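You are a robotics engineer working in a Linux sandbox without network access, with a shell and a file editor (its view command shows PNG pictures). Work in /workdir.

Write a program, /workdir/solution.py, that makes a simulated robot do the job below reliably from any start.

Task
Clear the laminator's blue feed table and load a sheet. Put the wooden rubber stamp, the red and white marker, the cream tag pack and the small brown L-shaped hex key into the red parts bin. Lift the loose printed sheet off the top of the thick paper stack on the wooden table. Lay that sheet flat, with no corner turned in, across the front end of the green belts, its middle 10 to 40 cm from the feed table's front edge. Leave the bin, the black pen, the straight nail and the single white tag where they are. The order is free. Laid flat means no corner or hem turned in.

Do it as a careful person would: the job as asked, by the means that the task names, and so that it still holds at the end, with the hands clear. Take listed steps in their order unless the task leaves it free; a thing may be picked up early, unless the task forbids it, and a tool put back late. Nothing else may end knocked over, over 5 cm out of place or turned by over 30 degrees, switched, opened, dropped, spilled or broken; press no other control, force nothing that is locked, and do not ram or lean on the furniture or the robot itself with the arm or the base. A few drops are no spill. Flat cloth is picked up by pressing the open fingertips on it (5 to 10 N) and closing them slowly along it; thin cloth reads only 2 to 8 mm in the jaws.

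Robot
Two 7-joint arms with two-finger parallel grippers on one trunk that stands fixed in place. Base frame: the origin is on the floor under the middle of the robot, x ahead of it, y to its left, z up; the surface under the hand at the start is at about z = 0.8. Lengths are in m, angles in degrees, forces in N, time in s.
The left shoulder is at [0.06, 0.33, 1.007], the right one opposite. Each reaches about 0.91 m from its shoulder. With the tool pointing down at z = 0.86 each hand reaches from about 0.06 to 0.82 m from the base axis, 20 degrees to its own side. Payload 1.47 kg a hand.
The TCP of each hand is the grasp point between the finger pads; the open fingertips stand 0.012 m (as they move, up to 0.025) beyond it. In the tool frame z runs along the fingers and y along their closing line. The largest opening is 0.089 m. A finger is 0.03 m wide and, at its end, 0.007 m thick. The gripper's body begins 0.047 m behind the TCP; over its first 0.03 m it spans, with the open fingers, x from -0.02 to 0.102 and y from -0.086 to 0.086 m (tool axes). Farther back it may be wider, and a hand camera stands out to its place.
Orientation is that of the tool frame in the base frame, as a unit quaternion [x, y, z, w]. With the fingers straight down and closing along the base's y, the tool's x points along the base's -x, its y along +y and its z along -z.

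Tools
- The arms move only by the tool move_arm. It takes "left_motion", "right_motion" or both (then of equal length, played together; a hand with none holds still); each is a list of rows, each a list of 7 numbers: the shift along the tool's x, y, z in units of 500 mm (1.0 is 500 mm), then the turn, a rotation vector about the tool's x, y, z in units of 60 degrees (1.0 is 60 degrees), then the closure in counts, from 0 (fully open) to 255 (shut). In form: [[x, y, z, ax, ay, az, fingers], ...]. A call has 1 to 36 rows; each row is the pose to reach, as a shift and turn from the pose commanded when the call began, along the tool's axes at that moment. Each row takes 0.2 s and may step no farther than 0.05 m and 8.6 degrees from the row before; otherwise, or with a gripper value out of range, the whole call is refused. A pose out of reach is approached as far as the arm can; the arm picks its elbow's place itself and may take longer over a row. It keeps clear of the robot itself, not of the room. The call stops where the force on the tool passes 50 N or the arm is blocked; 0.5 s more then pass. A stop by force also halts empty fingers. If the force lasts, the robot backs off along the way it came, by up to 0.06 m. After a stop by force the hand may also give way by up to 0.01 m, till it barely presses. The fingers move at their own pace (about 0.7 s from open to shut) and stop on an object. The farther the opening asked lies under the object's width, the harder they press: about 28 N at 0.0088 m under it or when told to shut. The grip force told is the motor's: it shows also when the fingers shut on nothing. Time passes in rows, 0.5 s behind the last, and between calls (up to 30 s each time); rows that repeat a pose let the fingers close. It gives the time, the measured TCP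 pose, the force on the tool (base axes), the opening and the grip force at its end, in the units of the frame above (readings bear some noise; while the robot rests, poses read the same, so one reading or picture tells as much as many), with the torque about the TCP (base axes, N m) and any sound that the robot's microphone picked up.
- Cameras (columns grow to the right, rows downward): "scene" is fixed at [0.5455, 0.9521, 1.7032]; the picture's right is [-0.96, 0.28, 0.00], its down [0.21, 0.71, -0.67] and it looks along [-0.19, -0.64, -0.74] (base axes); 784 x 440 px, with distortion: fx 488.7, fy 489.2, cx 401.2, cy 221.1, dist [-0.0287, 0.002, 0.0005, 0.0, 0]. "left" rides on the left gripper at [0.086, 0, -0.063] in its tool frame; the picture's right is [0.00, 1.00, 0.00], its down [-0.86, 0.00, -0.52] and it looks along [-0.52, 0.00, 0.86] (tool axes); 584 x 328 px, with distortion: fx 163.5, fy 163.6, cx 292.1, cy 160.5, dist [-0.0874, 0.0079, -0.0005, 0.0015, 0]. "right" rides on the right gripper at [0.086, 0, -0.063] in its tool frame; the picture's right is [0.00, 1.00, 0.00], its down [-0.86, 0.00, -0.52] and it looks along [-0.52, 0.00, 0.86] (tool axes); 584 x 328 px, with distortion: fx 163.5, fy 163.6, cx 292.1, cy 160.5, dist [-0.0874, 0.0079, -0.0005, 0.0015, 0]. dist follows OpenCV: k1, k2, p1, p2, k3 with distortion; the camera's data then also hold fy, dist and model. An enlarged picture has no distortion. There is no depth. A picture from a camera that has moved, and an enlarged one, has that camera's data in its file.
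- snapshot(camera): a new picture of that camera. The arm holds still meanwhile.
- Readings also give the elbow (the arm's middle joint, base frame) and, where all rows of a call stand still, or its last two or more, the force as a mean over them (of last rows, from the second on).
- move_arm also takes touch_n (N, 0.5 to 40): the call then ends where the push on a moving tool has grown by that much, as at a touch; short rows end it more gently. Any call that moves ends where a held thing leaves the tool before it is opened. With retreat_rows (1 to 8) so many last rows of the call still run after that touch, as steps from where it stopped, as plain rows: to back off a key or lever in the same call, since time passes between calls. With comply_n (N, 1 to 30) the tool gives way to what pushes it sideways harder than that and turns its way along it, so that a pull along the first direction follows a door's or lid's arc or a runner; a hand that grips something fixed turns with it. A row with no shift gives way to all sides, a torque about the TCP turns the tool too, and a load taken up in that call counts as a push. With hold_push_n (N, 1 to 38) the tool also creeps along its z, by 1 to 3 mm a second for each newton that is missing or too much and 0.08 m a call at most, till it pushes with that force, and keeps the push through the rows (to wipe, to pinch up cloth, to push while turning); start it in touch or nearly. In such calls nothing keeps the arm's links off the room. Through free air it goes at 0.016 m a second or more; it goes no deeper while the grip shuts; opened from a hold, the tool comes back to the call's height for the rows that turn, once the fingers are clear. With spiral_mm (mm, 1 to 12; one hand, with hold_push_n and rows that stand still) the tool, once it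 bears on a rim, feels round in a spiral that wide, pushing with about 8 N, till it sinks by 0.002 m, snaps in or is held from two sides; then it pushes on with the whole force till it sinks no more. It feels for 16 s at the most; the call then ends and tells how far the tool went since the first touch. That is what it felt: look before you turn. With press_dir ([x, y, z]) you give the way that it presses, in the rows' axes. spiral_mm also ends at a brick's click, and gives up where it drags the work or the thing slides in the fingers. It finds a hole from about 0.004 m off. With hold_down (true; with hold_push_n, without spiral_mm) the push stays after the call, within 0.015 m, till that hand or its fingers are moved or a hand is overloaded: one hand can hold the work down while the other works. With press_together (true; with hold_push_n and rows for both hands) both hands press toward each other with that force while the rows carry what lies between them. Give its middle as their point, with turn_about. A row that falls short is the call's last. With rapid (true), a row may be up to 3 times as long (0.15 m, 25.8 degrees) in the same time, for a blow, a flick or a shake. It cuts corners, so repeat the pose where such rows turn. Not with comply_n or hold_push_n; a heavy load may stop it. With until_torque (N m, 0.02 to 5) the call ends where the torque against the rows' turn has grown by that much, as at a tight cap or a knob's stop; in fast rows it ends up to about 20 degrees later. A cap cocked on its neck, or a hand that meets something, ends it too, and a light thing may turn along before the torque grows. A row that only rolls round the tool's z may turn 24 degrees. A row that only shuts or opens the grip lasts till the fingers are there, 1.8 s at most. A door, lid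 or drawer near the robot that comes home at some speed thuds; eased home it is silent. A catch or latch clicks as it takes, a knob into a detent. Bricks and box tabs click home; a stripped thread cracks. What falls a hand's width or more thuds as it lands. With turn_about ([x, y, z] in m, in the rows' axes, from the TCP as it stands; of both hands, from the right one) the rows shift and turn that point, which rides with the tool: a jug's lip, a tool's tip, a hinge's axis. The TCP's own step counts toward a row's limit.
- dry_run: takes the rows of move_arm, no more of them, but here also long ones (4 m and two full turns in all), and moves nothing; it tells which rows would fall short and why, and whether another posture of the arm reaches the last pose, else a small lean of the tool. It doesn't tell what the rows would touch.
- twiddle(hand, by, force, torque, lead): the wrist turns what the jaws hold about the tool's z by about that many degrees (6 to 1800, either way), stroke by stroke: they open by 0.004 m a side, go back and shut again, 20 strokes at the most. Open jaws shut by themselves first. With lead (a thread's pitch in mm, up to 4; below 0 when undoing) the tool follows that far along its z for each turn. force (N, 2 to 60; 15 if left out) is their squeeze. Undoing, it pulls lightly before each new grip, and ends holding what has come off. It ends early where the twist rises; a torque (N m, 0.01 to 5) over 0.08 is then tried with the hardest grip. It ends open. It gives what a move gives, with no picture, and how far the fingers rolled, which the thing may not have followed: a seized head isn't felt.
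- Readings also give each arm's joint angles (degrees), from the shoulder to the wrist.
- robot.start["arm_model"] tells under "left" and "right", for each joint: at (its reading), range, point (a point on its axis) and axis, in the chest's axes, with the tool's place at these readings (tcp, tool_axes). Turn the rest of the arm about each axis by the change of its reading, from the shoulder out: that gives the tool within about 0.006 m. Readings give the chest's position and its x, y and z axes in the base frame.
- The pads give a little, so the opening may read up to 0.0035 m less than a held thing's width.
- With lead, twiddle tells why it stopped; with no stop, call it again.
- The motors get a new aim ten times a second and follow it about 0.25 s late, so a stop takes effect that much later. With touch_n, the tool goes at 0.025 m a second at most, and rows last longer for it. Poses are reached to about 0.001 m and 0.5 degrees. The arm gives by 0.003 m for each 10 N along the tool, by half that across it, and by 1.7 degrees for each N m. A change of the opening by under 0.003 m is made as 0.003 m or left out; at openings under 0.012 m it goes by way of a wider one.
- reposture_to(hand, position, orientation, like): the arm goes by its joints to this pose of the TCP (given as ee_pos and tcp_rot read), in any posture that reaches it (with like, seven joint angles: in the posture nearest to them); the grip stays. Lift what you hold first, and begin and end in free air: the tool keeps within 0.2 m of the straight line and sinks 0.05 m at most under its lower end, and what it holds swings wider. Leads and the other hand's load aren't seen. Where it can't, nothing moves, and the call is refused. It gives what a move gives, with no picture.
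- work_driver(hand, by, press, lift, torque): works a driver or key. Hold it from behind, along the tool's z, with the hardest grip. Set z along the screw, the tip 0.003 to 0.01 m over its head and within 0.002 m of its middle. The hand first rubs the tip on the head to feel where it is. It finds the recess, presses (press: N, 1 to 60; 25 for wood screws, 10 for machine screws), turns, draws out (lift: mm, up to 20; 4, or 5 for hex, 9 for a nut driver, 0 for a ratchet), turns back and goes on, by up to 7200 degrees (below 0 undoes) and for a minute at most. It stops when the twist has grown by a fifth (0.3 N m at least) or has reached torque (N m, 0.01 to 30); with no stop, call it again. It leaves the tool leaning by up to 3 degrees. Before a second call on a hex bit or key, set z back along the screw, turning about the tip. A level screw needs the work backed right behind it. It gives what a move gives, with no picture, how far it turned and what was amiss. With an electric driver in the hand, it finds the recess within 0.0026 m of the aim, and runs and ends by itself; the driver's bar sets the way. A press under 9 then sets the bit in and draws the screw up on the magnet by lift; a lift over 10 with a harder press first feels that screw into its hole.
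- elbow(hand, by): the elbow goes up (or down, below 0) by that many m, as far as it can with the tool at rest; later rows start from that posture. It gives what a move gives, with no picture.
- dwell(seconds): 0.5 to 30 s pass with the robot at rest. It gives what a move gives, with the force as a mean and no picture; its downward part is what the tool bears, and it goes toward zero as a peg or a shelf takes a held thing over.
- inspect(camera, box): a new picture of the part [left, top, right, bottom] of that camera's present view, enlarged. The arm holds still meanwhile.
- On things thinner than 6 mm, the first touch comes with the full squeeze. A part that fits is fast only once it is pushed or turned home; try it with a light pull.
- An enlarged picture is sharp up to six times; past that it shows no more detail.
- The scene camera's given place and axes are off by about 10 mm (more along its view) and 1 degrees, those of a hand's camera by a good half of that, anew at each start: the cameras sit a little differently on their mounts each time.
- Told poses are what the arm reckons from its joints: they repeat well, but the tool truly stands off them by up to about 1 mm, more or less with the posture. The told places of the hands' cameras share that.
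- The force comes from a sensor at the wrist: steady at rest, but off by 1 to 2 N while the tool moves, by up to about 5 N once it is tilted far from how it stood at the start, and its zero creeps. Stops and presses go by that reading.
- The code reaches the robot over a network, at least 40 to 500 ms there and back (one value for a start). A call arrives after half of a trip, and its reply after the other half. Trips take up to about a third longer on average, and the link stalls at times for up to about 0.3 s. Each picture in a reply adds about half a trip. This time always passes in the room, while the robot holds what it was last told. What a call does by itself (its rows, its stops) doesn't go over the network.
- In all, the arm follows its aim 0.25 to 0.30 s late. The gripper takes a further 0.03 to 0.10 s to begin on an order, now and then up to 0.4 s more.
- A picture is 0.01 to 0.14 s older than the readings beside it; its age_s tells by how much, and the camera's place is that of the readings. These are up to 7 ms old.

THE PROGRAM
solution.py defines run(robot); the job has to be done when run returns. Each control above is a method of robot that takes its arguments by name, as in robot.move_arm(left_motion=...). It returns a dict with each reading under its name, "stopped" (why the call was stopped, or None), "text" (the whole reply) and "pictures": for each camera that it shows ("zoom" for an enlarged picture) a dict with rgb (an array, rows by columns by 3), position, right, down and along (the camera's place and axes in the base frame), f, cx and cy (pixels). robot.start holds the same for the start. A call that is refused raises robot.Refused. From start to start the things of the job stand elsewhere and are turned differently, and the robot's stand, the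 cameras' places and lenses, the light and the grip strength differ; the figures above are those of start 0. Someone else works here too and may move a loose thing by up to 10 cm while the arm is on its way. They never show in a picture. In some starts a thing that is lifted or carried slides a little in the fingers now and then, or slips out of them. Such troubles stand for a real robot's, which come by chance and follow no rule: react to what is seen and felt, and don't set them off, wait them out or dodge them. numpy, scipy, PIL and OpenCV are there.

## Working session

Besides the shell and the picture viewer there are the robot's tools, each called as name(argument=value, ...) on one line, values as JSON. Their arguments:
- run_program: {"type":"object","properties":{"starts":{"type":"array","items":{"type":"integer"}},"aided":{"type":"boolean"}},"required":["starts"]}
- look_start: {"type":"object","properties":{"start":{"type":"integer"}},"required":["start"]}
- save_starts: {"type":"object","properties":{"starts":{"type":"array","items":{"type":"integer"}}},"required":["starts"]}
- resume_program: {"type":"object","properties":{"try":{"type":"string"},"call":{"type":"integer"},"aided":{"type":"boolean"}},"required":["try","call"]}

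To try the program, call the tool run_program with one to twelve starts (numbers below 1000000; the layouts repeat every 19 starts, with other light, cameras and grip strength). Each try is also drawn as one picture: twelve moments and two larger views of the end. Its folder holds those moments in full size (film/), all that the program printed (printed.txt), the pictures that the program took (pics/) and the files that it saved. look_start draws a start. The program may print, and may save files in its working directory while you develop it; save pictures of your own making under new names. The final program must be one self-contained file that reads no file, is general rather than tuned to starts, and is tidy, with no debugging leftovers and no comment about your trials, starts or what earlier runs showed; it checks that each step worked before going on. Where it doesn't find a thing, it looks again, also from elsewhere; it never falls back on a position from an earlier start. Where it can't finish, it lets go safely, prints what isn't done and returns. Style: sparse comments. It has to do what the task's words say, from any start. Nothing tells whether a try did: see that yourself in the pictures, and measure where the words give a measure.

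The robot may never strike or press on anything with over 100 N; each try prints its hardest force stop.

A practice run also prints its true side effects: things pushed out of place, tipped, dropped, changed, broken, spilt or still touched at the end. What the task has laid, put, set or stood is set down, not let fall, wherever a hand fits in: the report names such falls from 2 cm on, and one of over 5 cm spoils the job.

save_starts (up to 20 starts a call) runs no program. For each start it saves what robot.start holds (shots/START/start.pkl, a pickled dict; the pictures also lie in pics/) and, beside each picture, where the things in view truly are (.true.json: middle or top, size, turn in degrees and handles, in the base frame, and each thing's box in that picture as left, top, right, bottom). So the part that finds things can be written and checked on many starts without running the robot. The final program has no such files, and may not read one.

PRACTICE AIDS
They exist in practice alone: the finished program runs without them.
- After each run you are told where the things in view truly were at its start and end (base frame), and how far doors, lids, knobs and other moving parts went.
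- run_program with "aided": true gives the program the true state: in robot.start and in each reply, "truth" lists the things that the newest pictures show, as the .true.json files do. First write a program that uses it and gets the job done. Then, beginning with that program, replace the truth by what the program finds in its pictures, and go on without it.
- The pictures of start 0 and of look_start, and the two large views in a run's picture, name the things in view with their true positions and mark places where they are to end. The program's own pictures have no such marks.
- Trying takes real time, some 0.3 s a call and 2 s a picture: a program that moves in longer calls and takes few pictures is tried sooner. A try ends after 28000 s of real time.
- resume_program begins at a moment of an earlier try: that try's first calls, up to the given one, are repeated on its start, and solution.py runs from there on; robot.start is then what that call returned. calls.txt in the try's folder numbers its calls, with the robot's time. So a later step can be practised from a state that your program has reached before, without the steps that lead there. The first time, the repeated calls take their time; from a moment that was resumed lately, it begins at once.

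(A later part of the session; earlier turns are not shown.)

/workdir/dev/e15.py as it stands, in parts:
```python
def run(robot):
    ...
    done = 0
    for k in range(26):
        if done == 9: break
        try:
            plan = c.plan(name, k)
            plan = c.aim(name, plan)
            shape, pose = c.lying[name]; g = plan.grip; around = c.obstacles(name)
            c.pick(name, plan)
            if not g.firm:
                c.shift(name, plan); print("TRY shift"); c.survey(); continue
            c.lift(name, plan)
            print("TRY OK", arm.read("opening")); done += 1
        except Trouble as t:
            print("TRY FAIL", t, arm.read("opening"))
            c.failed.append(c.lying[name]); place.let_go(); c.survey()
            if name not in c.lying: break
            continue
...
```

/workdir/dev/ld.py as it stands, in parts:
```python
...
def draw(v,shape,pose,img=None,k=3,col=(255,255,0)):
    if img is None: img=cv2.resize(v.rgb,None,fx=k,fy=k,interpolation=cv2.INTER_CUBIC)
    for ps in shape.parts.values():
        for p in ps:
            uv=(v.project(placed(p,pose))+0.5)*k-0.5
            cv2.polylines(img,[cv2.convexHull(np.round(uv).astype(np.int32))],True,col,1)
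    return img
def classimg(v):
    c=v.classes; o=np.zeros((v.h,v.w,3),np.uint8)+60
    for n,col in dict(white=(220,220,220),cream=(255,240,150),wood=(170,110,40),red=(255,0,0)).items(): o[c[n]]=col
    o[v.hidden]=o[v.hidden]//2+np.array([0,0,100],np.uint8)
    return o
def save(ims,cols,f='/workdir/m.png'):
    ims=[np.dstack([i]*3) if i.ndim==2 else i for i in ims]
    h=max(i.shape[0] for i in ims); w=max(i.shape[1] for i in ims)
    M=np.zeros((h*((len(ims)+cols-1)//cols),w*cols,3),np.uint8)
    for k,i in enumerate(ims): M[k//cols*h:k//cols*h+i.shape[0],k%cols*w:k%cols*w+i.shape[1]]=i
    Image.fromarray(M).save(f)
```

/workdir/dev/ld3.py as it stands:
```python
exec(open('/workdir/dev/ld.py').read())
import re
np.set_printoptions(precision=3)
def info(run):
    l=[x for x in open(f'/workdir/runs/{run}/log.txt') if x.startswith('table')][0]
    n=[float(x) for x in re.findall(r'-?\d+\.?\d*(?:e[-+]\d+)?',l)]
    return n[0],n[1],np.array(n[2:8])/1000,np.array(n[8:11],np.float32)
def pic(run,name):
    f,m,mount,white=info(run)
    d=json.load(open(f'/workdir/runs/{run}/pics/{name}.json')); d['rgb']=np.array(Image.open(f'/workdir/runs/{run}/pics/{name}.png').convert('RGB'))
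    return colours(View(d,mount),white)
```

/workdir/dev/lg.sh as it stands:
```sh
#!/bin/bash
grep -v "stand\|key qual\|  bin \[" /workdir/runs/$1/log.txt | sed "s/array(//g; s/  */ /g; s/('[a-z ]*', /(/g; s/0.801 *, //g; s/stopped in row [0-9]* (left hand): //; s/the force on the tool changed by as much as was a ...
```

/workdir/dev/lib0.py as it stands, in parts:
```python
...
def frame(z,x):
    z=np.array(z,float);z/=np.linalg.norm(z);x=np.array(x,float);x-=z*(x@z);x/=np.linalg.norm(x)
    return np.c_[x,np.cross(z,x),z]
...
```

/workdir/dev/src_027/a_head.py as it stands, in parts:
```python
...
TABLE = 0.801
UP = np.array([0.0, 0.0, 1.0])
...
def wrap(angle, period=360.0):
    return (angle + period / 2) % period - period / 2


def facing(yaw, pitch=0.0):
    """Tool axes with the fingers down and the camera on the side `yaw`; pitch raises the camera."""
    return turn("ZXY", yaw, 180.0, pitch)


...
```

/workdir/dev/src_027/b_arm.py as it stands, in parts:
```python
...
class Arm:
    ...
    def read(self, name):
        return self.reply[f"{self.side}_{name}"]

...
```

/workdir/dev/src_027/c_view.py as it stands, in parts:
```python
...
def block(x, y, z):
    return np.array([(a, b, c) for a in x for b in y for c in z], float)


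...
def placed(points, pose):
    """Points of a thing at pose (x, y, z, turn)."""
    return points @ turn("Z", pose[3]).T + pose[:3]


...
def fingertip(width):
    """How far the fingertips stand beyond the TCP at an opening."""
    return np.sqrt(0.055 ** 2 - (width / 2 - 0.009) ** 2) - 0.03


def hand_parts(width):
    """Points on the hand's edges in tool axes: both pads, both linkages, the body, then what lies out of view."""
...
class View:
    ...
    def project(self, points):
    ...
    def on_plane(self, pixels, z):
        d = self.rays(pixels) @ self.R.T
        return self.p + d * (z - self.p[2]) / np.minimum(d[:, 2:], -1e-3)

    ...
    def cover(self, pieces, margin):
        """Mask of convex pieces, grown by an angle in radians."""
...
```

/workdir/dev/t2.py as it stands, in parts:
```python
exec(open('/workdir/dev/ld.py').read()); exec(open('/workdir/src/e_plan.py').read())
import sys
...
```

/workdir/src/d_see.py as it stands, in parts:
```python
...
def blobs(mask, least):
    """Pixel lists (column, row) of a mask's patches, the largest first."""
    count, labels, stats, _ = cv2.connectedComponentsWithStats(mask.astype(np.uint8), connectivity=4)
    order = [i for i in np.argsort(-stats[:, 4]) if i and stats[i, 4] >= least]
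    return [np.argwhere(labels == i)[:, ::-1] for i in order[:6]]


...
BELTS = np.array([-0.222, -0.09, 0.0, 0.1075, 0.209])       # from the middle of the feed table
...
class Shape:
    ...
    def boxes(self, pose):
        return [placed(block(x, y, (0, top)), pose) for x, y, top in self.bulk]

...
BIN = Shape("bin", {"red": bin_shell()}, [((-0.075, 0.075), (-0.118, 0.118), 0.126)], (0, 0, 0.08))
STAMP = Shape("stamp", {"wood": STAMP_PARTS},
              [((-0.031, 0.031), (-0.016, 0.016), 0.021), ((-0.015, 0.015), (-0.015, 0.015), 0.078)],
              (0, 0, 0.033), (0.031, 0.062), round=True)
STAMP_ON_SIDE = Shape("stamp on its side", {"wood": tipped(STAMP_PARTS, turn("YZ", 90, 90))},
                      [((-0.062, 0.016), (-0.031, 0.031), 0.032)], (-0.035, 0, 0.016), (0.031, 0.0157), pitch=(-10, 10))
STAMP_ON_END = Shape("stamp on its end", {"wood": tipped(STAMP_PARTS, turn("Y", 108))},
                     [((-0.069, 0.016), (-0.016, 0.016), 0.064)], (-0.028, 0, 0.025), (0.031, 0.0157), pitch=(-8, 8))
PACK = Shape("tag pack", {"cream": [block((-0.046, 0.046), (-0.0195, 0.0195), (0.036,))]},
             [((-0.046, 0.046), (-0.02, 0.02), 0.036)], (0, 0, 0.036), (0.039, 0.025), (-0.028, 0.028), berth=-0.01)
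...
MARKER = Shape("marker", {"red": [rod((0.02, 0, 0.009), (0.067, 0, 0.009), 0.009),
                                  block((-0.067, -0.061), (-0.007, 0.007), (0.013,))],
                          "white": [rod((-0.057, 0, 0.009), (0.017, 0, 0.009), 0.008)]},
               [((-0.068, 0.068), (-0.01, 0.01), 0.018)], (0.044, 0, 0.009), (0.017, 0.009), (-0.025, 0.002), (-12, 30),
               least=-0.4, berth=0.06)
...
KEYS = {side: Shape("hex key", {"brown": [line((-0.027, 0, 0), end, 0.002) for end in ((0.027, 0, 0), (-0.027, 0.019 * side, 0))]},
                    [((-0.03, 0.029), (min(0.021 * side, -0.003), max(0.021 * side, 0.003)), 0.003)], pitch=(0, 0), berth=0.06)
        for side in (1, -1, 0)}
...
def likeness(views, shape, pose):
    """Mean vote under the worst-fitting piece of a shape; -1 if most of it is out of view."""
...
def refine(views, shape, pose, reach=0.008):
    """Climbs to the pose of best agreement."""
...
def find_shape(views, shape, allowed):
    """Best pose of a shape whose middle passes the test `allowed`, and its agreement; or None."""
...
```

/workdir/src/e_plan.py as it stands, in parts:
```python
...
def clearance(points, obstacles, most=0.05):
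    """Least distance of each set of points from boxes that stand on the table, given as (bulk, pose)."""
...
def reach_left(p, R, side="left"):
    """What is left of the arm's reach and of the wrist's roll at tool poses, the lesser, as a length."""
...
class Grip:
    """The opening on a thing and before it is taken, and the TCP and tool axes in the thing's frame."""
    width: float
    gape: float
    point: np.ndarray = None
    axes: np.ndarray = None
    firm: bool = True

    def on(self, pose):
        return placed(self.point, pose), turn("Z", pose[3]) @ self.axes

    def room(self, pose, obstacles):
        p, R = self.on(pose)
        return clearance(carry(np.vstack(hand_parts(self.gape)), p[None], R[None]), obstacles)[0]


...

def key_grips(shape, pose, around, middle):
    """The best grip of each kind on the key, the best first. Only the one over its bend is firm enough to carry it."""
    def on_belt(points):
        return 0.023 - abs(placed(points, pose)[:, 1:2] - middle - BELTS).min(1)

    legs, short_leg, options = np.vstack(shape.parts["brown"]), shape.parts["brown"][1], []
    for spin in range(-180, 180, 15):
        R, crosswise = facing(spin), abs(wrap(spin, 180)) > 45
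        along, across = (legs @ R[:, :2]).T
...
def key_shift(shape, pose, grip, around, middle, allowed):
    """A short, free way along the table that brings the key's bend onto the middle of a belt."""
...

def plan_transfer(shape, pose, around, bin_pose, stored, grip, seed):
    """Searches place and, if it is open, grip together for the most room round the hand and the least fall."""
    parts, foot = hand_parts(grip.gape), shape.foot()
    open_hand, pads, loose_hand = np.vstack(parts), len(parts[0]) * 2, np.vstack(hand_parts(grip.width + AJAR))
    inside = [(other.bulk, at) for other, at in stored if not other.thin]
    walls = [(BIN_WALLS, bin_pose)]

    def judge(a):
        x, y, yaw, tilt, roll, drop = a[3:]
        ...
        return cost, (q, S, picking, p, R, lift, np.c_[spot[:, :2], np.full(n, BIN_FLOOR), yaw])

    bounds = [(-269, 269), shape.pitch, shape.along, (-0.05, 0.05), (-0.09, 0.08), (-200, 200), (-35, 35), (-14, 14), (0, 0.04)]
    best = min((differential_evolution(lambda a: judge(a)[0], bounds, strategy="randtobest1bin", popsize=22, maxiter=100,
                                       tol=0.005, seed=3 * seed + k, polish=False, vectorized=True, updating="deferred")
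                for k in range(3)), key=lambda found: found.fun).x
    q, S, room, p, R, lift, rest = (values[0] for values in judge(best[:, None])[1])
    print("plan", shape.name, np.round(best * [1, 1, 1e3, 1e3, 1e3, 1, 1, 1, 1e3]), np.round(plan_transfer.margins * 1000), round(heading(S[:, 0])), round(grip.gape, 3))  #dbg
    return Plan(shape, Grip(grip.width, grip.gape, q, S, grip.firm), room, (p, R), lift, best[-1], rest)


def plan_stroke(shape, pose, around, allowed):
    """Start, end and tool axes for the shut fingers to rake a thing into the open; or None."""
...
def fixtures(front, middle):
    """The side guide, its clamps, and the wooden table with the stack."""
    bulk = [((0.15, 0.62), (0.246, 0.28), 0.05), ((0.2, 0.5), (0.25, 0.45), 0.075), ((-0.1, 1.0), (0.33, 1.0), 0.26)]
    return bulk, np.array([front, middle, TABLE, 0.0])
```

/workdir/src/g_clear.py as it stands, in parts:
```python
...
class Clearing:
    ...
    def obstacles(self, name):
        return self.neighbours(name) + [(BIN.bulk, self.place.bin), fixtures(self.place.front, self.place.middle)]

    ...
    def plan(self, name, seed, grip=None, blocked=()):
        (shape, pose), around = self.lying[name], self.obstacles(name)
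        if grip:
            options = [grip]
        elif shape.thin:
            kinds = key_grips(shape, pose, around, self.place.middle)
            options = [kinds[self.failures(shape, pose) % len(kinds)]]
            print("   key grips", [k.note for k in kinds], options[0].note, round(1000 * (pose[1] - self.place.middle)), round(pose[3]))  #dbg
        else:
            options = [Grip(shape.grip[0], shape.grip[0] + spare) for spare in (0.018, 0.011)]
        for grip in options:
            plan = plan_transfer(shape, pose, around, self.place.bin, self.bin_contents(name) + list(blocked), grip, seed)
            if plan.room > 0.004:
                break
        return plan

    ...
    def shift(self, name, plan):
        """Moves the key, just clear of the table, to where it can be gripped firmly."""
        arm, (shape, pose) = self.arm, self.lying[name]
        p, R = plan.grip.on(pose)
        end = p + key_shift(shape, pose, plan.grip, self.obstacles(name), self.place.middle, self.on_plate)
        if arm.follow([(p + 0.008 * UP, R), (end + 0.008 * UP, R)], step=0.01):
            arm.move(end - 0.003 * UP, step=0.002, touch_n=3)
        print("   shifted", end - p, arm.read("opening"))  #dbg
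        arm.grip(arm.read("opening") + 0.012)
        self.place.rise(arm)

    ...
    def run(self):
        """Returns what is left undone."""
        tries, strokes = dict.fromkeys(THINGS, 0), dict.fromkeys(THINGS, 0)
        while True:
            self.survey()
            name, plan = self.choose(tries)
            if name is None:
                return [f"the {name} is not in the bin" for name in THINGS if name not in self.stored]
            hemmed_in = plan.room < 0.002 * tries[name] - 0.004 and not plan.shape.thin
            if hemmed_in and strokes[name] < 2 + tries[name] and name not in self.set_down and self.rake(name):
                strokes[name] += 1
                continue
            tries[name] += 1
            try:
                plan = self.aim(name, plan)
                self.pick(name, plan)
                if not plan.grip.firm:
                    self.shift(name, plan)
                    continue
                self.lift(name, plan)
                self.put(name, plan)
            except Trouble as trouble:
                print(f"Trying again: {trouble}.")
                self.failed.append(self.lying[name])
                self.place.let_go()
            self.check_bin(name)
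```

```bash
cd /workdir && python3 - <<'E'
def sub(f,a,b):
    s=open(f).read(); assert s.count(a)==1,(f,a,s.count(a))
    open(f,'w').write(s.replace(a,b))
e='src/e_plan.py'
s=open(e).read()
a=s.index('def key_grips'); b=s.index('def plan_transfer')
s=s[:a]+'''def key_grips(shape, pose, around, middle, allowed):
    """The best grip of each kind on the key, the best first. Only the one over its bend is firm enough to carry it."""
    def on_belt(points):
        return 0.023 - abs(placed(points, pose)[:, 1:2] - middle - BELTS).min(1)

    legs, short_leg, options = np.vstack(shape.parts["brown"]), shape.parts["brown"][1], {}
    for spin in range(-180, 180, 10):
        R, crosswise = facing(spin), abs(wrap(spin, 180)) > 45
        along, across = (legs @ R[:, :2]).T
        for shift in np.arange(along.min() - 0.005, along.max() + 0.006, 0.003):
            off = along - shift
            low, high = across[abs(off) < 0.019].min(), across[abs(off) < 0.019].max()
            touched = [(abs(off) < 0.013) & (abs(across - side) < 0.002) for side in (low, high)]
            if not all(side.any() for side in touched):
                continue
            centre, width = R[:, :2] @ [shift, (low + high) / 2], high - low + 0.003
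            grip = Grip(width, width + 0.016, centre + (fingertip(width) + 0.0015) * UP, R)
            firm = not crosswise and abs(off[-len(short_leg):]).max() < 0.013
            # A fingertip that stands on a belt passes over a leg that lies beside the belt.
            tips = block((-0.015, 0.015), np.linspace(-1, 1, 9) * (width / 2 + 0.011), (0,)) @ R.T + centre
            catch = max(-on_belt(tips).max(), min(on_belt(legs[side]).max() for side in touched))
            p, S = grip.on(pose)
            room = min(grip.room(pose, around), reach_left(p, S), reach_left(p + 0.14 * UP, S), 0.006)
            worth = (room + 0.4 * np.clip(catch, -0.006, 0.005) + 0.01 * (firm and min(room, catch) > 0.002)
                     - 0.00005 * abs(wrap(spin, 90)) - 0.06 * max(abs(off[side].mean()) for side in touched)
                     - 0.000003 * abs(wrap(pose[3] + spin + 20)))
            grip.note = (int(firm), round(width * 1000), round(shift * 1000), spin, round(catch * 1000), round(room * 1000))  #dbg
            if firm or room > 0.001:
                options.setdefault((firm, crosswise, width > 0.04), []).append((worth, grip))
    kinds = []
    for (firm, *_), group in options.items():
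        worth, grip = max(group, key=lambda option: option[0])
        grip.way = None if firm else way_onto_belt(shape, pose, grip, around, middle, allowed)
        kinds += [(worth, grip)] if firm or grip.way is not None else []
    return [grip for _, grip in sorted(kinds, key=lambda option: -option[0])]


def way_onto_belt(shape, pose, grip, around, middle, allowed):
    """A short, free way along the table that brings the key's bend onto a belt in the open; or None."""
    p, R = grip.on(pose)
    foot, bend = placed(shape.foot(), pose), placed(shape.parts["brown"][1].mean(0), pose)
    moving = np.vstack([np.vstack(hand_parts(grip.gape)) @ R.T + p, foot])
    ways = block(np.arange(-0.12, 0.121, 0.02), middle + BELTS - bend[1], (0,))
    rooms = np.array([clearance(moving + k * ways[:, None], around) for k in np.linspace(0, 1, 12)])
    free = (rooms.min(0) > np.minimum(rooms[0] - 0.001, 0.004)) & allowed(foot + ways[:, None]).all(1)
    length, open_space = np.linalg.norm(ways, axis=1), clearance(foot + ways[:, None], around, 0.08)
    free &= (length > 0.01) & (open_space > 0.05) & (reach_left(p + ways, R) > 0)
    return ways[np.argmax(free + open_space - 0.3 * length)] if free.any() else None


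'''+s[b:]
s=s.replace("    firm: bool = True\n","    way: np.ndarray = None          # for a weak grip: the way along the table to a better place\n").replace("q, S, grip.firm)","q, S, grip.way)")
open(e,'w').write(s)
g='src/g_clear.py'
sub(g,"key_grips(shape, pose, around, self.place.middle)","key_grips(shape, pose, around, self.place.middle, self.on_plate)")
sub(g,'''        arm, (shape, pose) = self.arm, self.lying[name]
        p, R = plan.grip.on(pose)
        end = p + key_shift(shape, pose, plan.grip, self.obstacles(name), self.place.middle, self.on_plate)
''','''        arm, (p, R) = self.arm, plan.grip.on(self.lying[name][1])
        end = p + plan.grip.way
''')
sub(g,"if not plan.grip.firm:","if plan.grip.way is not None:")
sub('dev/e15.py',"if not g.firm:","if g.way is not None:")
E
cat > dev/t21.py <<'E'
exec(''.join(open(f'/workdir/src/{n}.py').read() for n in('a_head','c_view','d_see','d_sheet','e_plan')))
import time,re,glob
np.set_printoptions(precision=3,suppress=True)
seen=set()
for f in sorted(glob.glob('/workdir/runs/02[06]_*/log.txt'))+sorted(glob.glob('/workdir/runs/01[6-9]_*/log.txt')):
    st=int(re.search(r'start(\d+)',f).group(1))%19
    if st in seen: continue
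    L=open(f).read().split('\n')
    try:
        t=[l for l in L if l.startswith('table')][0].split(); front,mid=float(t[1]),float(t[2])
        sv=[l for l in L if l.startswith('survey')][0]
        things={m[0]:np.array([float(x) for x in m[1].split(',')]) for m in re.findall(r"'([a-z ]+)': \('[a-z ]+', array\(\[([^\]]+)\]",sv)}
        k=things['hex key']
    except Exception as e: continue
    seen.add(st)
    pose=np.r_[placed(np.array([0.02,-0.009,0]),k),k[3]]
    around=[(BIN.bulk,np.array([0.73,mid-0.003,TABLE,0])),fixtures(front,mid)]+[(s.bulk,things[n]) for n,s in(('stamp',STAMP),('tag pack',PACK),('marker',MARKER)) if n in things]
    def allowed(p): return (p[...,0]>front+0.096)&(p[...,1]<mid+0.238)&(p[...,1]>mid-0.35)
    t=time.time(); o=key_grips(KEYS[1],pose,around,mid,allowed); print(st,round((pose[1]-mid)*1000),round(pose[3]),[(g.note,g.way) for g in o[:2]],len(o),round(time.time()-t,2))
E
python3 dev/t21.py
```

```text
0 107 41 [((1, 22, -23, 0, 15, 6), None), ((0, 3, 1, 0, 23, 6), array([0.   , 0.012, 0.   ]))] 4 0.26
1 98 -59 [((0, 3, 1, -180, 23, 6), array([-0.04 , -0.126,  0.   ])), ((1, 26, 19, -170, 1, 6), None)] 2 0.32
2 -90 -108 [((1, 22, 25, -180, 3, 6), None), ((0, 3, 1, 0, 23, 6), array([ 0.06 , -0.023,  0.   ]))] 4 0.32
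3 -6 -121 [((1, 22, 25, -180, 16, 6), None), ((0, 3, 1, -180, 23, 6), array([ 0.   , -0.012,  0.   ]))] 4 0.3
4 -96 -97 [((1, 22, -23, 0, 5, 6), None), ((0, 3, 1, 0, 23, 6), array([-0.04,  0.07,  0.  ]))] 4 0.29
5 129 163 [((1, 22, 25, -180, 11, 6), None), ((0, 3, 1, -180, 5, 6), array([-0.08 , -0.005,  0.   ]))] 3 0.24
6 -5 -123 [((1, 22, 25, -180, 16, 6), None), ((0, 3, 1, -180, 22, 6), array([ 0.   , -0.012,  0.   ]))] 4 0.28
7 -83 99 [((0, 3, 1, -180, 22, 6), array([0.   , 0.021, 0.   ])), ((0, 3, -21, -90, 2, 6), array([0.   , 0.021, 0.   ]))] 4 0.3
12 -180 -64 [((1, 22, -23, 0, 19, 6), None), ((0, 3, 16, 0, 5, 6), array([-0.02 , -0.071,  0.   ]))] 4 0.33
13 10 156 [((1, 22, 25, -180, 6, 6), None), ((0, 3, 1, -180, 19, 6), array([ 0.02, -0.08,  0.  ]))] 4 0.33
14 210 -128 [((1, 32, -12, 20, 13, -1), None)] 1 0.32
17 -90 147 [((0, 3, 1, -180, 23, 6), array([0.08 , 0.023, 0.   ])), ((0, 57, -3, -90, 9, 6), array([0.08 , 0.023, 0.   ]))] 4 0.27
8 -6 -121 [((1, 22, 25, -180, 16, 6), None), ((0, 3, 1, -180, 22, 6), array([ 0.   , -0.012,  0.   ]))] 4 0.26
9 -6 -121 [((1, 22, 25, -180, 16, 6), None), ((0, 3, 1, -180, 23, 6), array([ 0.   , -0.012,  0.   ]))] 4 0.32
11 -7 -121 [((1, 22, 25, -180, 16, 6), None), ((0, 3, 1, -180, 23, 6), array([ 0.   , -0.012,  0.   ]))] 4 0.34
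15 -5 -123 [((1, 22, 25, -180, 16, 6), None), ((0, 3, 1, -180, 22, 6), array([ 0.   , -0.012,  0.   ]))] 4 0.3
16 -6 -121 [((1, 22, 25, -180, 16, 6), None), ((0, 3, 1, -180, 23, 6), array([ 0.   , -0.012,  0.   ]))] 4 0.25
```

```bash
cd /workdir && python3 - <<'E'
def sub(f,a,b):
    s=open(f).read(); assert s.count(a)==1,(f,a,s.count(a))
    open(f,'w').write(s.replace(a,b))
e='src/e_plan.py'
sub(e,"abs(off[-len(short_leg):]).max() < 0.013","abs(off[-len(short_leg):]).max() < 0.011")
sub(e,"catch = max(-on_belt(tips).max(), min(on_belt(legs[side]).max() for side in touched))","catch = max(-on_belt(tips).max(), min(on_belt(legs[side]).max() for side in touched), on_belt(legs.mean(0)[None])[0])")
sub(e,"(open_space > 0.05)","(open_space > 0.04)")
E
python3 dev/t21.py | cut -c1-140; grep -n "rake\|survey\|bin \[\|^table" runs/027_start39/log.txt | tail -12 | cut -c1-250;  grep -n "survey" runs/027_start26/log.txt | tail -1 | cut -c1-400; grep -n "^table\|  bin \[" runs/027_start26/log.txt | sed -n '1p;$p'; grep -n "^table\|  bin \[" runs/027_start32/log.txt | sed -n '1p;$p'; grep -B3 "no room for the hand round the stamp" runs/027_start32/log.txt | head -5 | cut -c1-400
```

```text
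0 107 41 [((1, 22, -23, 0, 19, 6), None), ((0, 3, 1, 0, 23, 6), array([0.   , 0.012, 0.   ]))] 4 0.27
1 98 -59 [((1, 26, 19, -170, 21, 6), None), ((0, 3, 1, -180, 23, 6), array([-0.04 , -0.126,  0.   ]))] 2 0.34
2 -90 -108 [((1, 22, 25, -180, 17, 6), None), ((0, 57, 4, 90, 17, 6), array([ 0.06 , -0.023,  0.   ]))] 4 0.36
3 -6 -121 [((1, 22, 25, -180, 22, 6), None), ((0, 3, 1, -180, 23, 6), array([ 0.   , -0.012,  0.   ]))] 4 0.32
4 -96 -97 [((1, 22, -23, 0, 22, 6), None), ((0, 3, 1, 0, 23, 6), array([-0.04,  0.07,  0.  ]))] 4 0.27
5 129 163 [((1, 22, 25, -180, 11, 6), None), ((0, 3, 1, -180, 6, 6), array([-0.08 , -0.005,  0.   ]))] 3 0.25
6 -5 -123 [((1, 22, 25, -180, 22, 6), None), ((0, 3, 1, -180, 22, 6), array([ 0.   , -0.012,  0.   ]))] 4 0.34
7 -83 99 [((1, 22, 25, -180, 22, 6), None), ((0, 3, 1, -180, 22, 6), array([0.   , 0.021, 0.   ]))] 4 0.35
12 -180 -64 [((1, 22, -23, 0, 19, 6), None), ((0, 3, 16, 0, 5, 6), array([-0.02 , -0.071,  0.   ]))] 4 0.31
13 10 156 [((1, 22, 25, -180, 18, 6), None), ((0, 3, 1, -180, 19, 6), array([ 0.02, -0.08,  0.  ]))] 4 0.27
14 210 -128 [((0, 3, -17, -180, 19, 6), array([ 0.08 , -0.118,  0.   ])), ((0, 59, 8, 60, 18, 6), array([ 0.08 , -0.118,  0.   ]))] 3 0.29
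17 -90 147 [((1, 22, 25, -180, 17, 6), None), ((0, 3, 1, -180, 23, 6), array([0.08 , 0.023, 0.   ]))] 4 0.34
8 -6 -121 [((1, 22, 25, -180, 22, 6), None), ((0, 3, 1, -180, 22, 6), array([ 0.   , -0.012,  0.   ]))] 4 0.32
9 -6 -121 [((1, 22, 25, -180, 22, 6), None), ((0, 3, 1, -180, 23, 6), array([ 0.   , -0.012,  0.   ]))] 4 0.29
11 -7 -121 [((1, 22, 25, -180, 21, 6), None), ((0, 3, 1, -180, 23, 6), array([ 0.   , -0.012,  0.   ]))] 4 0.26
15 -5 -123 [((1, 22, 25, -180, 22, 6), None), ((0, 3, 1, -180, 22, 6), array([ 0.   , -0.012,  0.   ]))] 4 0.26
16 -6 -121 [((1, 22, 25, -180, 22, 6), None), ((0, 3, 1, -180, 23, 6), array([ 0.   , -0.012,  0.   ]))] 4 0.29
431:   rake stamp [-0.0009 -0.0001 -0.    ] [0.6241 0.2329 0.83  ] [ 0.    -0.205  0.   ] [0.809  0.     0.5878] [ 0.5878 -0.     -0.809 ] [-21.5, 23.5, 26.9, 122.8, -95.0, 10.3, 91.4]
433:   raked [-0.0001  0.153   0.0035] [0.9, 1.3, 0.3]
437:survey {'stamp': ('stamp on its end', array([  0.6271,   0.1087,   0.801 , -81.8506])), 'hex key': ('hex key', array([  0.5361,   0.2547,   0.801 , 132.8434]))}
442:   bin [0.7301 0.21   0.801  0.3466] 0.8192005976839746
447:survey {'stamp': ('stamp on its end', array([  0.627 ,   0.109 ,   0.801 , -81.4208])), 'hex key': ('hex key', array([  0.536 ,   0.2547,   0.801 , 132.7604]))}
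451:   rake stamp [-0.0005  0.     -0.    ] [0.6239 0.2333 0.83  ] [ 0.    -0.205  0.   ] [0.809  0.     0.5878] [ 0.5878 -0.     -0.809 ] [-14.8, 22.4, 19.3, 122.7, -92.1, 7.5, 90.4]
453:   raked [0.0006 0.1528 0.0028] [1.6, 0.8, 0.5]
457:survey {'stamp': ('stamp on its end', array([  0.6269,   0.1083,   0.801 , -80.1312])), 'hex key': ('hex key', array([  0.5358,   0.2545,   0.801 , 132.7407]))}
462:   bin [0.7301 0.21   0.801  0.3466] 0.7945476096404583
467:survey {'stamp': ('stamp on its side', array([  0.6269,   0.1084,   0.801 , -90.7479])), 'hex key': ('hex key', array([  0.536 ,   0.2546,   0.801 , 132.7513]))}
471:END scene parts bin [0.731, 0.21, 0.864]
476:END left parts bin [0.731, 0.21, 0.864]
716:survey {'stamp': ('stamp on its end', array([  0.6263,   0.0544,   0.801 , -38.113 ])), 'hex key': ('hex key', array([ 0.6205,  0.133 ,  0.801 , 85.1251]))}
7:table 0.19300000000000006 0.11527135019608027 [-1.133   0.6126  6.8915  2.802   0.0962  5.8706] [1.0272 1.     1.0548]
706:   bin [ 0.7332  0.1121  0.801  -0.7971] 0.8711297071129707
7:table 0.24400000000000005 0.06436971128091629 [-6.6294 -4.1482 16.2556  3.1926 -2.7124 10.5883] [1.0732 1.     0.9956]
373:   bin [0.783  0.0598 0.801  0.7283] 0.6394019349164468
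plan hex key [ 46.   0.   0.  21. -80. 106.  35. -10.   0.] [-20.   1.  12.   5.   3.] -160 0.051
plan stamp on its end [-119.    8.    0.  -22.  -45.  179.    7.    7.   33.] [-17.   1.  17.   3.   8.] -180 0.049
plan stamp on its end [-105.    8.    0.  -24.  -45. -182.    7.    7.   31.] [-18.  -0.  19.   5.   7.] -180 0.042
Trying again: there is no room for the hand round the stamp.
--
```

```bash
cd /workdir && nproc && cat > dev/t22.py <<'E'
import sys,time,io,contextlib
from multiprocessing import Pool
exec(''.join(open(f'/workdir/src/{n}.py').read() for n in('a_head','c_view','d_see','d_sheet','e_plan')))
np.set_printoptions(precision=3,suppress=True,linewidth=200)
def one(k):
    rng=np.random.default_rng(k)
    front,mid=[(0.19,0.115),(0.19,0.115),(0.19,0.165),(0.19,0.215),(0.24,0.065)][k%5]
    binp=np.array([front+0.54,mid-0.005,TABLE,0]); around=[(BIN.bulk,binp),fixtures(front,mid)]
    shape=[STAMP,STAMP_ON_SIDE,STAMP_ON_END,PACK,PACK,MARKER,MARKER][k//5%7]
    pose=np.array([0.5,mid+rng.uniform(-0.13,0.13),TABLE,rng.uniform(-180,180)])
    gap=rng.uniform(0,0.03)
    pose[0]+=binp[0]-0.075-gap-shape.boxes(pose)[0][:,0].max()
    def allowed(p): 
        b=abs(p[...,:2]-binp[:2]); return (p[...,0]>front+0.096)&(p[...,1]<mid+0.238)&(p[...,1]>mid-0.35)&((b[...,0]>0.075)|(b[...,1]>0.118))
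    out=f'{k} {shape.name} f{front} m{mid} y{(pose[1]-mid)*1000:.0f} yaw{pose[3]:.0f} gap{gap*1000:.0f}:'
    with contextlib.redirect_stdout(io.StringIO()):
        for n in range(4):
            room=max(plan_transfer(shape,pose,around,binp,[],Grip(shape.grip[0],shape.grip[0]+sp),0).room for sp in (0.011,))
            out+=f' room{room*1000:.0f}'
            if room>-0.004: return 'ok%d'%n,out
            st=plan_stroke(shape,pose,around,allowed)
            if st is None: return 'FAIL',out
            d=st[1]-st[0]; pose=pose+np.r_[d[:2]*(1-0.005/np.linalg.norm(d)),0,0]; out+=f' {d[:2]}'
    return 'FAIL',out
if __name__=='__main__':
    with Pool(4) as p: r=p.map(one,range(int(sys.argv[1])))
    from collections import Counter
    print(Counter(a for a,b in r))
    for a,b in r:
        if a=='FAIL': print(b)
E
time OMP_NUM_THREADS=1 python3 dev/t22.py 140
```

```text
2
Counter({'ok0': 107, 'ok1': 29, 'FAIL': 4})
11 stamp on its end f0.19 m0.115 y-97 yaw-0 gap18: room-11 [ 0.    -0.165] room-11
44 stamp on its side f0.24 m0.065 y-98 yaw-87 gap12: room-27 [ 0.    -0.205] room-94
49 stamp on its end f0.24 m0.065 y-36 yaw34 gap12: room-11 [ 0.    -0.205] room-84
129 tag pack f0.24 m0.065 y-30 yaw-96 gap27: room-19 [ 0.    -0.245] room-5
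real	3m11.116s
user	6m7.251s
sys	0m7.683s
```

```bash
cd /workdir && dev/lg.sh 027_start20 200 | tail -22; tail -32 runs/027_start20/calls.txt | cut -c1-110; ls runs/027_start20/pics | grep png | tail -12
```

```text
 in bin tag pack [ 0.7503 0.2475 0.8109 57.5447] [ 0.7413 0.2437 0.8109 53.1163]
survey {'stamp': ([ 0.5012, 0.3266, 99.6965]))}
plan stamp [-116. 8. 0. -16. -51. 121. 0. -0. 1.] [47. 16. 18. 26. 24.] -116 0.049
close stamp [-2.9054 -2.0912 0. 4.607 ] 
 down [0. 0. 0.] [0.9, -0.2, -0.7]
 gripped [0. 0. 0.] 0.0312 [0.6, 0.1, -0.7]
 lifted 0.0312 [-38.9, -17.5, 34.7, 124.4, 14.1, 63.1, -26.4] [0.042, 0.2769, 1.299]
Trying again: DROPPED stamp at [0.6049 0.2418 1.0266].
 in bin stamp [ 0.7657 0.2759 0.805 149.7748] [0.7306 0.2097 0.805 0.3466]
survey {}
survey {}
Done.
END scene rubber stamp [0.664, 0.344, 0.816]
END scene parts bin [0.731, 0.21, 0.864]
END scene hex key [0.738, 0.268, 0.807]
END scene outsize tag pack [0.747, 0.248, 0.835]
END scene marker pen [0.739, 0.212, 0.813]
END left rubber stamp [0.664, 0.344, 0.816]
END left parts bin [0.731, 0.21, 0.864]
END left hex key [0.738, 0.268, 0.807]
END left outsize tag pack [0.747, 0.248, 0.835]
END left marker pen [0.739, 0.212, 0.813]
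236 564.4 s inspect
237 571.2 s move_arm
238 571.6 s inspect
239 573.9 s move_arm
240 576.9 s move_arm
241 579.0 s move_arm
242 581.4 s move_arm
243 583.1 s move_arm
244 585.3 s move_arm
245 586.6 s move_arm
246 588.5 s move_arm
247 590.1 s move_arm
248 592.5 s move_arm
249 595.0 s move_arm
250 597.4 s move_arm
251 599.3 s move_arm
252 599.7 s inspect
253 603.5 s move_arm
254 603.9 s inspect
255 604.4 s inspect
256 610.4 s move_arm
257 610.7 s inspect
258 615.7 s move_arm
259 616.1 s inspect
260 616.7 s inspect
261 619.8 s move_arm
262 620.2 s inspect
263 623.9 s move_arm
264 624.3 s inspect
265 632.0 s move_arm
266 632.4 s snapshot
267 633.0 s snapshot
278_zoom.png
280_zoom.png
295_zoom.png
297_zoom.png
298_zoom.png
300_zoom.png
302_zoom.png
303_zoom.png
306_zoom.png
308_zoom.png
310_scene.png
311_left.png
```

```bash
cd /workdir && cat > dev/t23.py <<'E'
exec(open('/workdir/dev/ld3.py').read())
run='027_start20'
ims=[]
for n in ('295','300','303','308'):
    v=pic(run,n+'_zoom'); ims+= [v.rgb,classimg(v)]
save(ims,2)
E
python3 dev/t23.py
```

```text
(no output)
```

View /workdir/m.png

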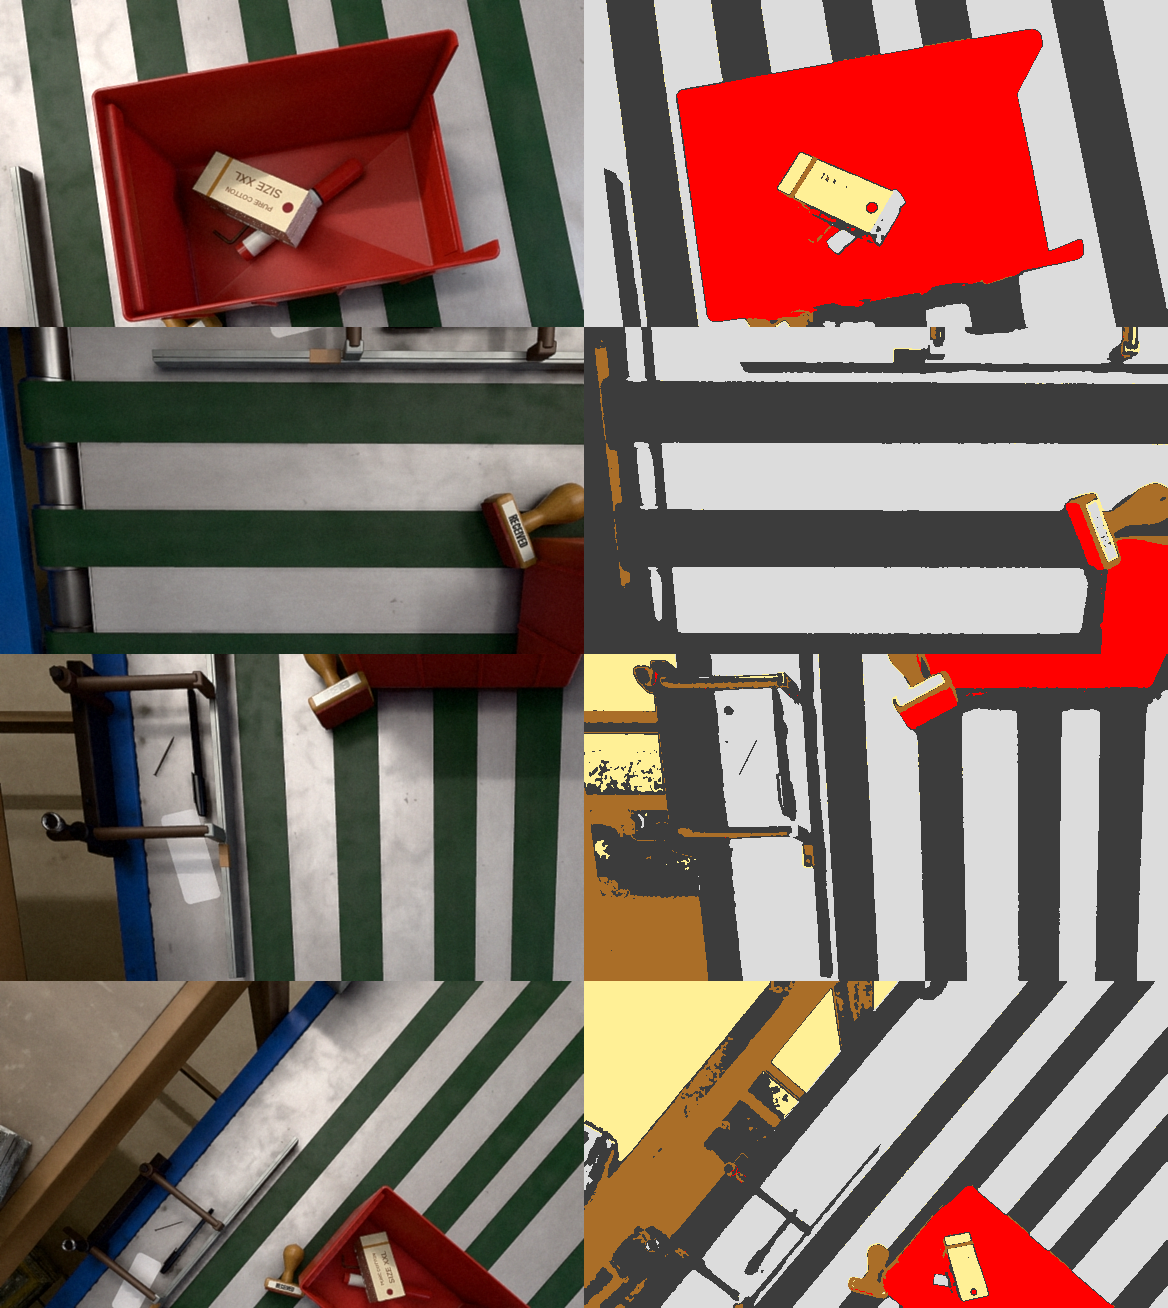

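```bash
cd /workdir && cat > dev/t24.py <<'E'
exec(open('/workdir/dev/ld3.py').read())
run='027_start20'
V=[pic(run,n+'_zoom') for n in ('297','298','300','302','303','306','308')]
binp=np.array([0.7306,0.2097,0.801,0.3466])
for v in V: v.votes["red"][v.cover(BIN.boxes(binp), 0.005)] = 0
for vs in (V[:3],V):
  for sh in (STAMP,STAMP_ON_SIDE,STAMP_ON_END):
    print(sh.name,find_shape(vs,sh,lambda p: p[1]<0.215+0.37 and p[0]>0.2 and (abs(p[0]-binp[0])>0.075 or abs(p[1]-binp[1])>0.118)))
  p,s=refine(vs,STAMP_ON_SIDE,[0.69,0.352,TABLE,20]); print(p,s,likeness(vs,STAMP_ON_SIDE,p))
for v in V: print([ (len(b),v.on_plane(b,TABLE+0.016).mean(0)) for b in blobs(ndi.binary_closing(v.votes['wood']>0,iterations=2),80)])
E
python3 dev/t24.py
```

```text
stamp None
stamp on its side None
stamp on its end None
[ 0.686  0.353  0.801 28.594] 1196.0 -0.1654986522911051
stamp None
stamp on its side None
stamp on its end None
[ 0.685  0.352  0.801 27.639] 2241.0 -0.10125050423557887
[(496, array([ 0.245, -0.083,  0.817])), (457, array([ 0.245, -0.045,  0.817]))]
[(508, array([0.245, 0.258, 0.817])), (459, array([0.245, 0.167, 0.817]))]
[(2718, array([0.668, 0.341, 0.817])), (564, array([0.249, 0.373, 0.817])), (380, array([0.249, 0.456, 0.817])), (144, array([0.248, 0.291, 0.817])), (100, array([0.65 , 0.474, 0.817]))]
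[(1203, array([ 0.618, -0.218,  0.817])), (360, array([0.648, 0.317, 0.817])), (240, array([0.662, 0.339, 0.817]))]
[(12976, array([0.423, 0.656, 0.817])), (833, array([0.621, 0.645, 0.817])), (688, array([0.668, 0.345, 0.817])), (584, array([0.651, 0.541, 0.817])), (458, array([0.506, 0.552, 0.817])), (434, array([0.644, 0.324, 0.817]))]
[(936, array([ 0.423, -0.198,  0.817])), (184, array([ 0.748, -0.361,  0.817]))]
[(20684, array([0.628, 0.677, 0.817])), (1296, array([0.657, 0.337, 0.817])), (608, array([0.956, 0.618, 0.817])), (140, array([0.403, 0.598, 0.817])), (133, array([0.769, 0.27 , 0.817]))]
```

```bash
cd /workdir && cat >> dev/t24.py <<'E'
v=V[2]; R,G,B=np.moveaxis(v.balanced,-1,0); r=R/G
w=np.s_[140:260,460:584]
warm=r>1.13; frame=ndi.binary_closing(warm,iterations=2)
ims=[v.rgb[w],classimg(v)[w],(warm[w]*255).astype(np.uint8),(frame[w]*255).astype(np.uint8),draw(v,STAMP_ON_SIDE,p,k=1)[w],((v.votes['wood'][w]+1)*127).astype(np.uint8)]
for k in (4,6):
    u=V[k]; c=u.project(p[:3]).astype(int); ww=np.s_[max(c[1]-60,0):max(c[1]-60,0)+120,c[0]-62:c[0]+62]
    ims+=[draw(u,STAMP_ON_SIDE,p,k=1)[ww],((u.votes['wood'][ww]+1)*127).astype(np.uint8),u.rgb[ww]]
save([cv2.resize(i,None,fx=3,fy=3,interpolation=cv2.INTER_NEAREST) for i in ims],3)
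E
python3 dev/t24.py >/dev/null
```

```text
(no output)
```

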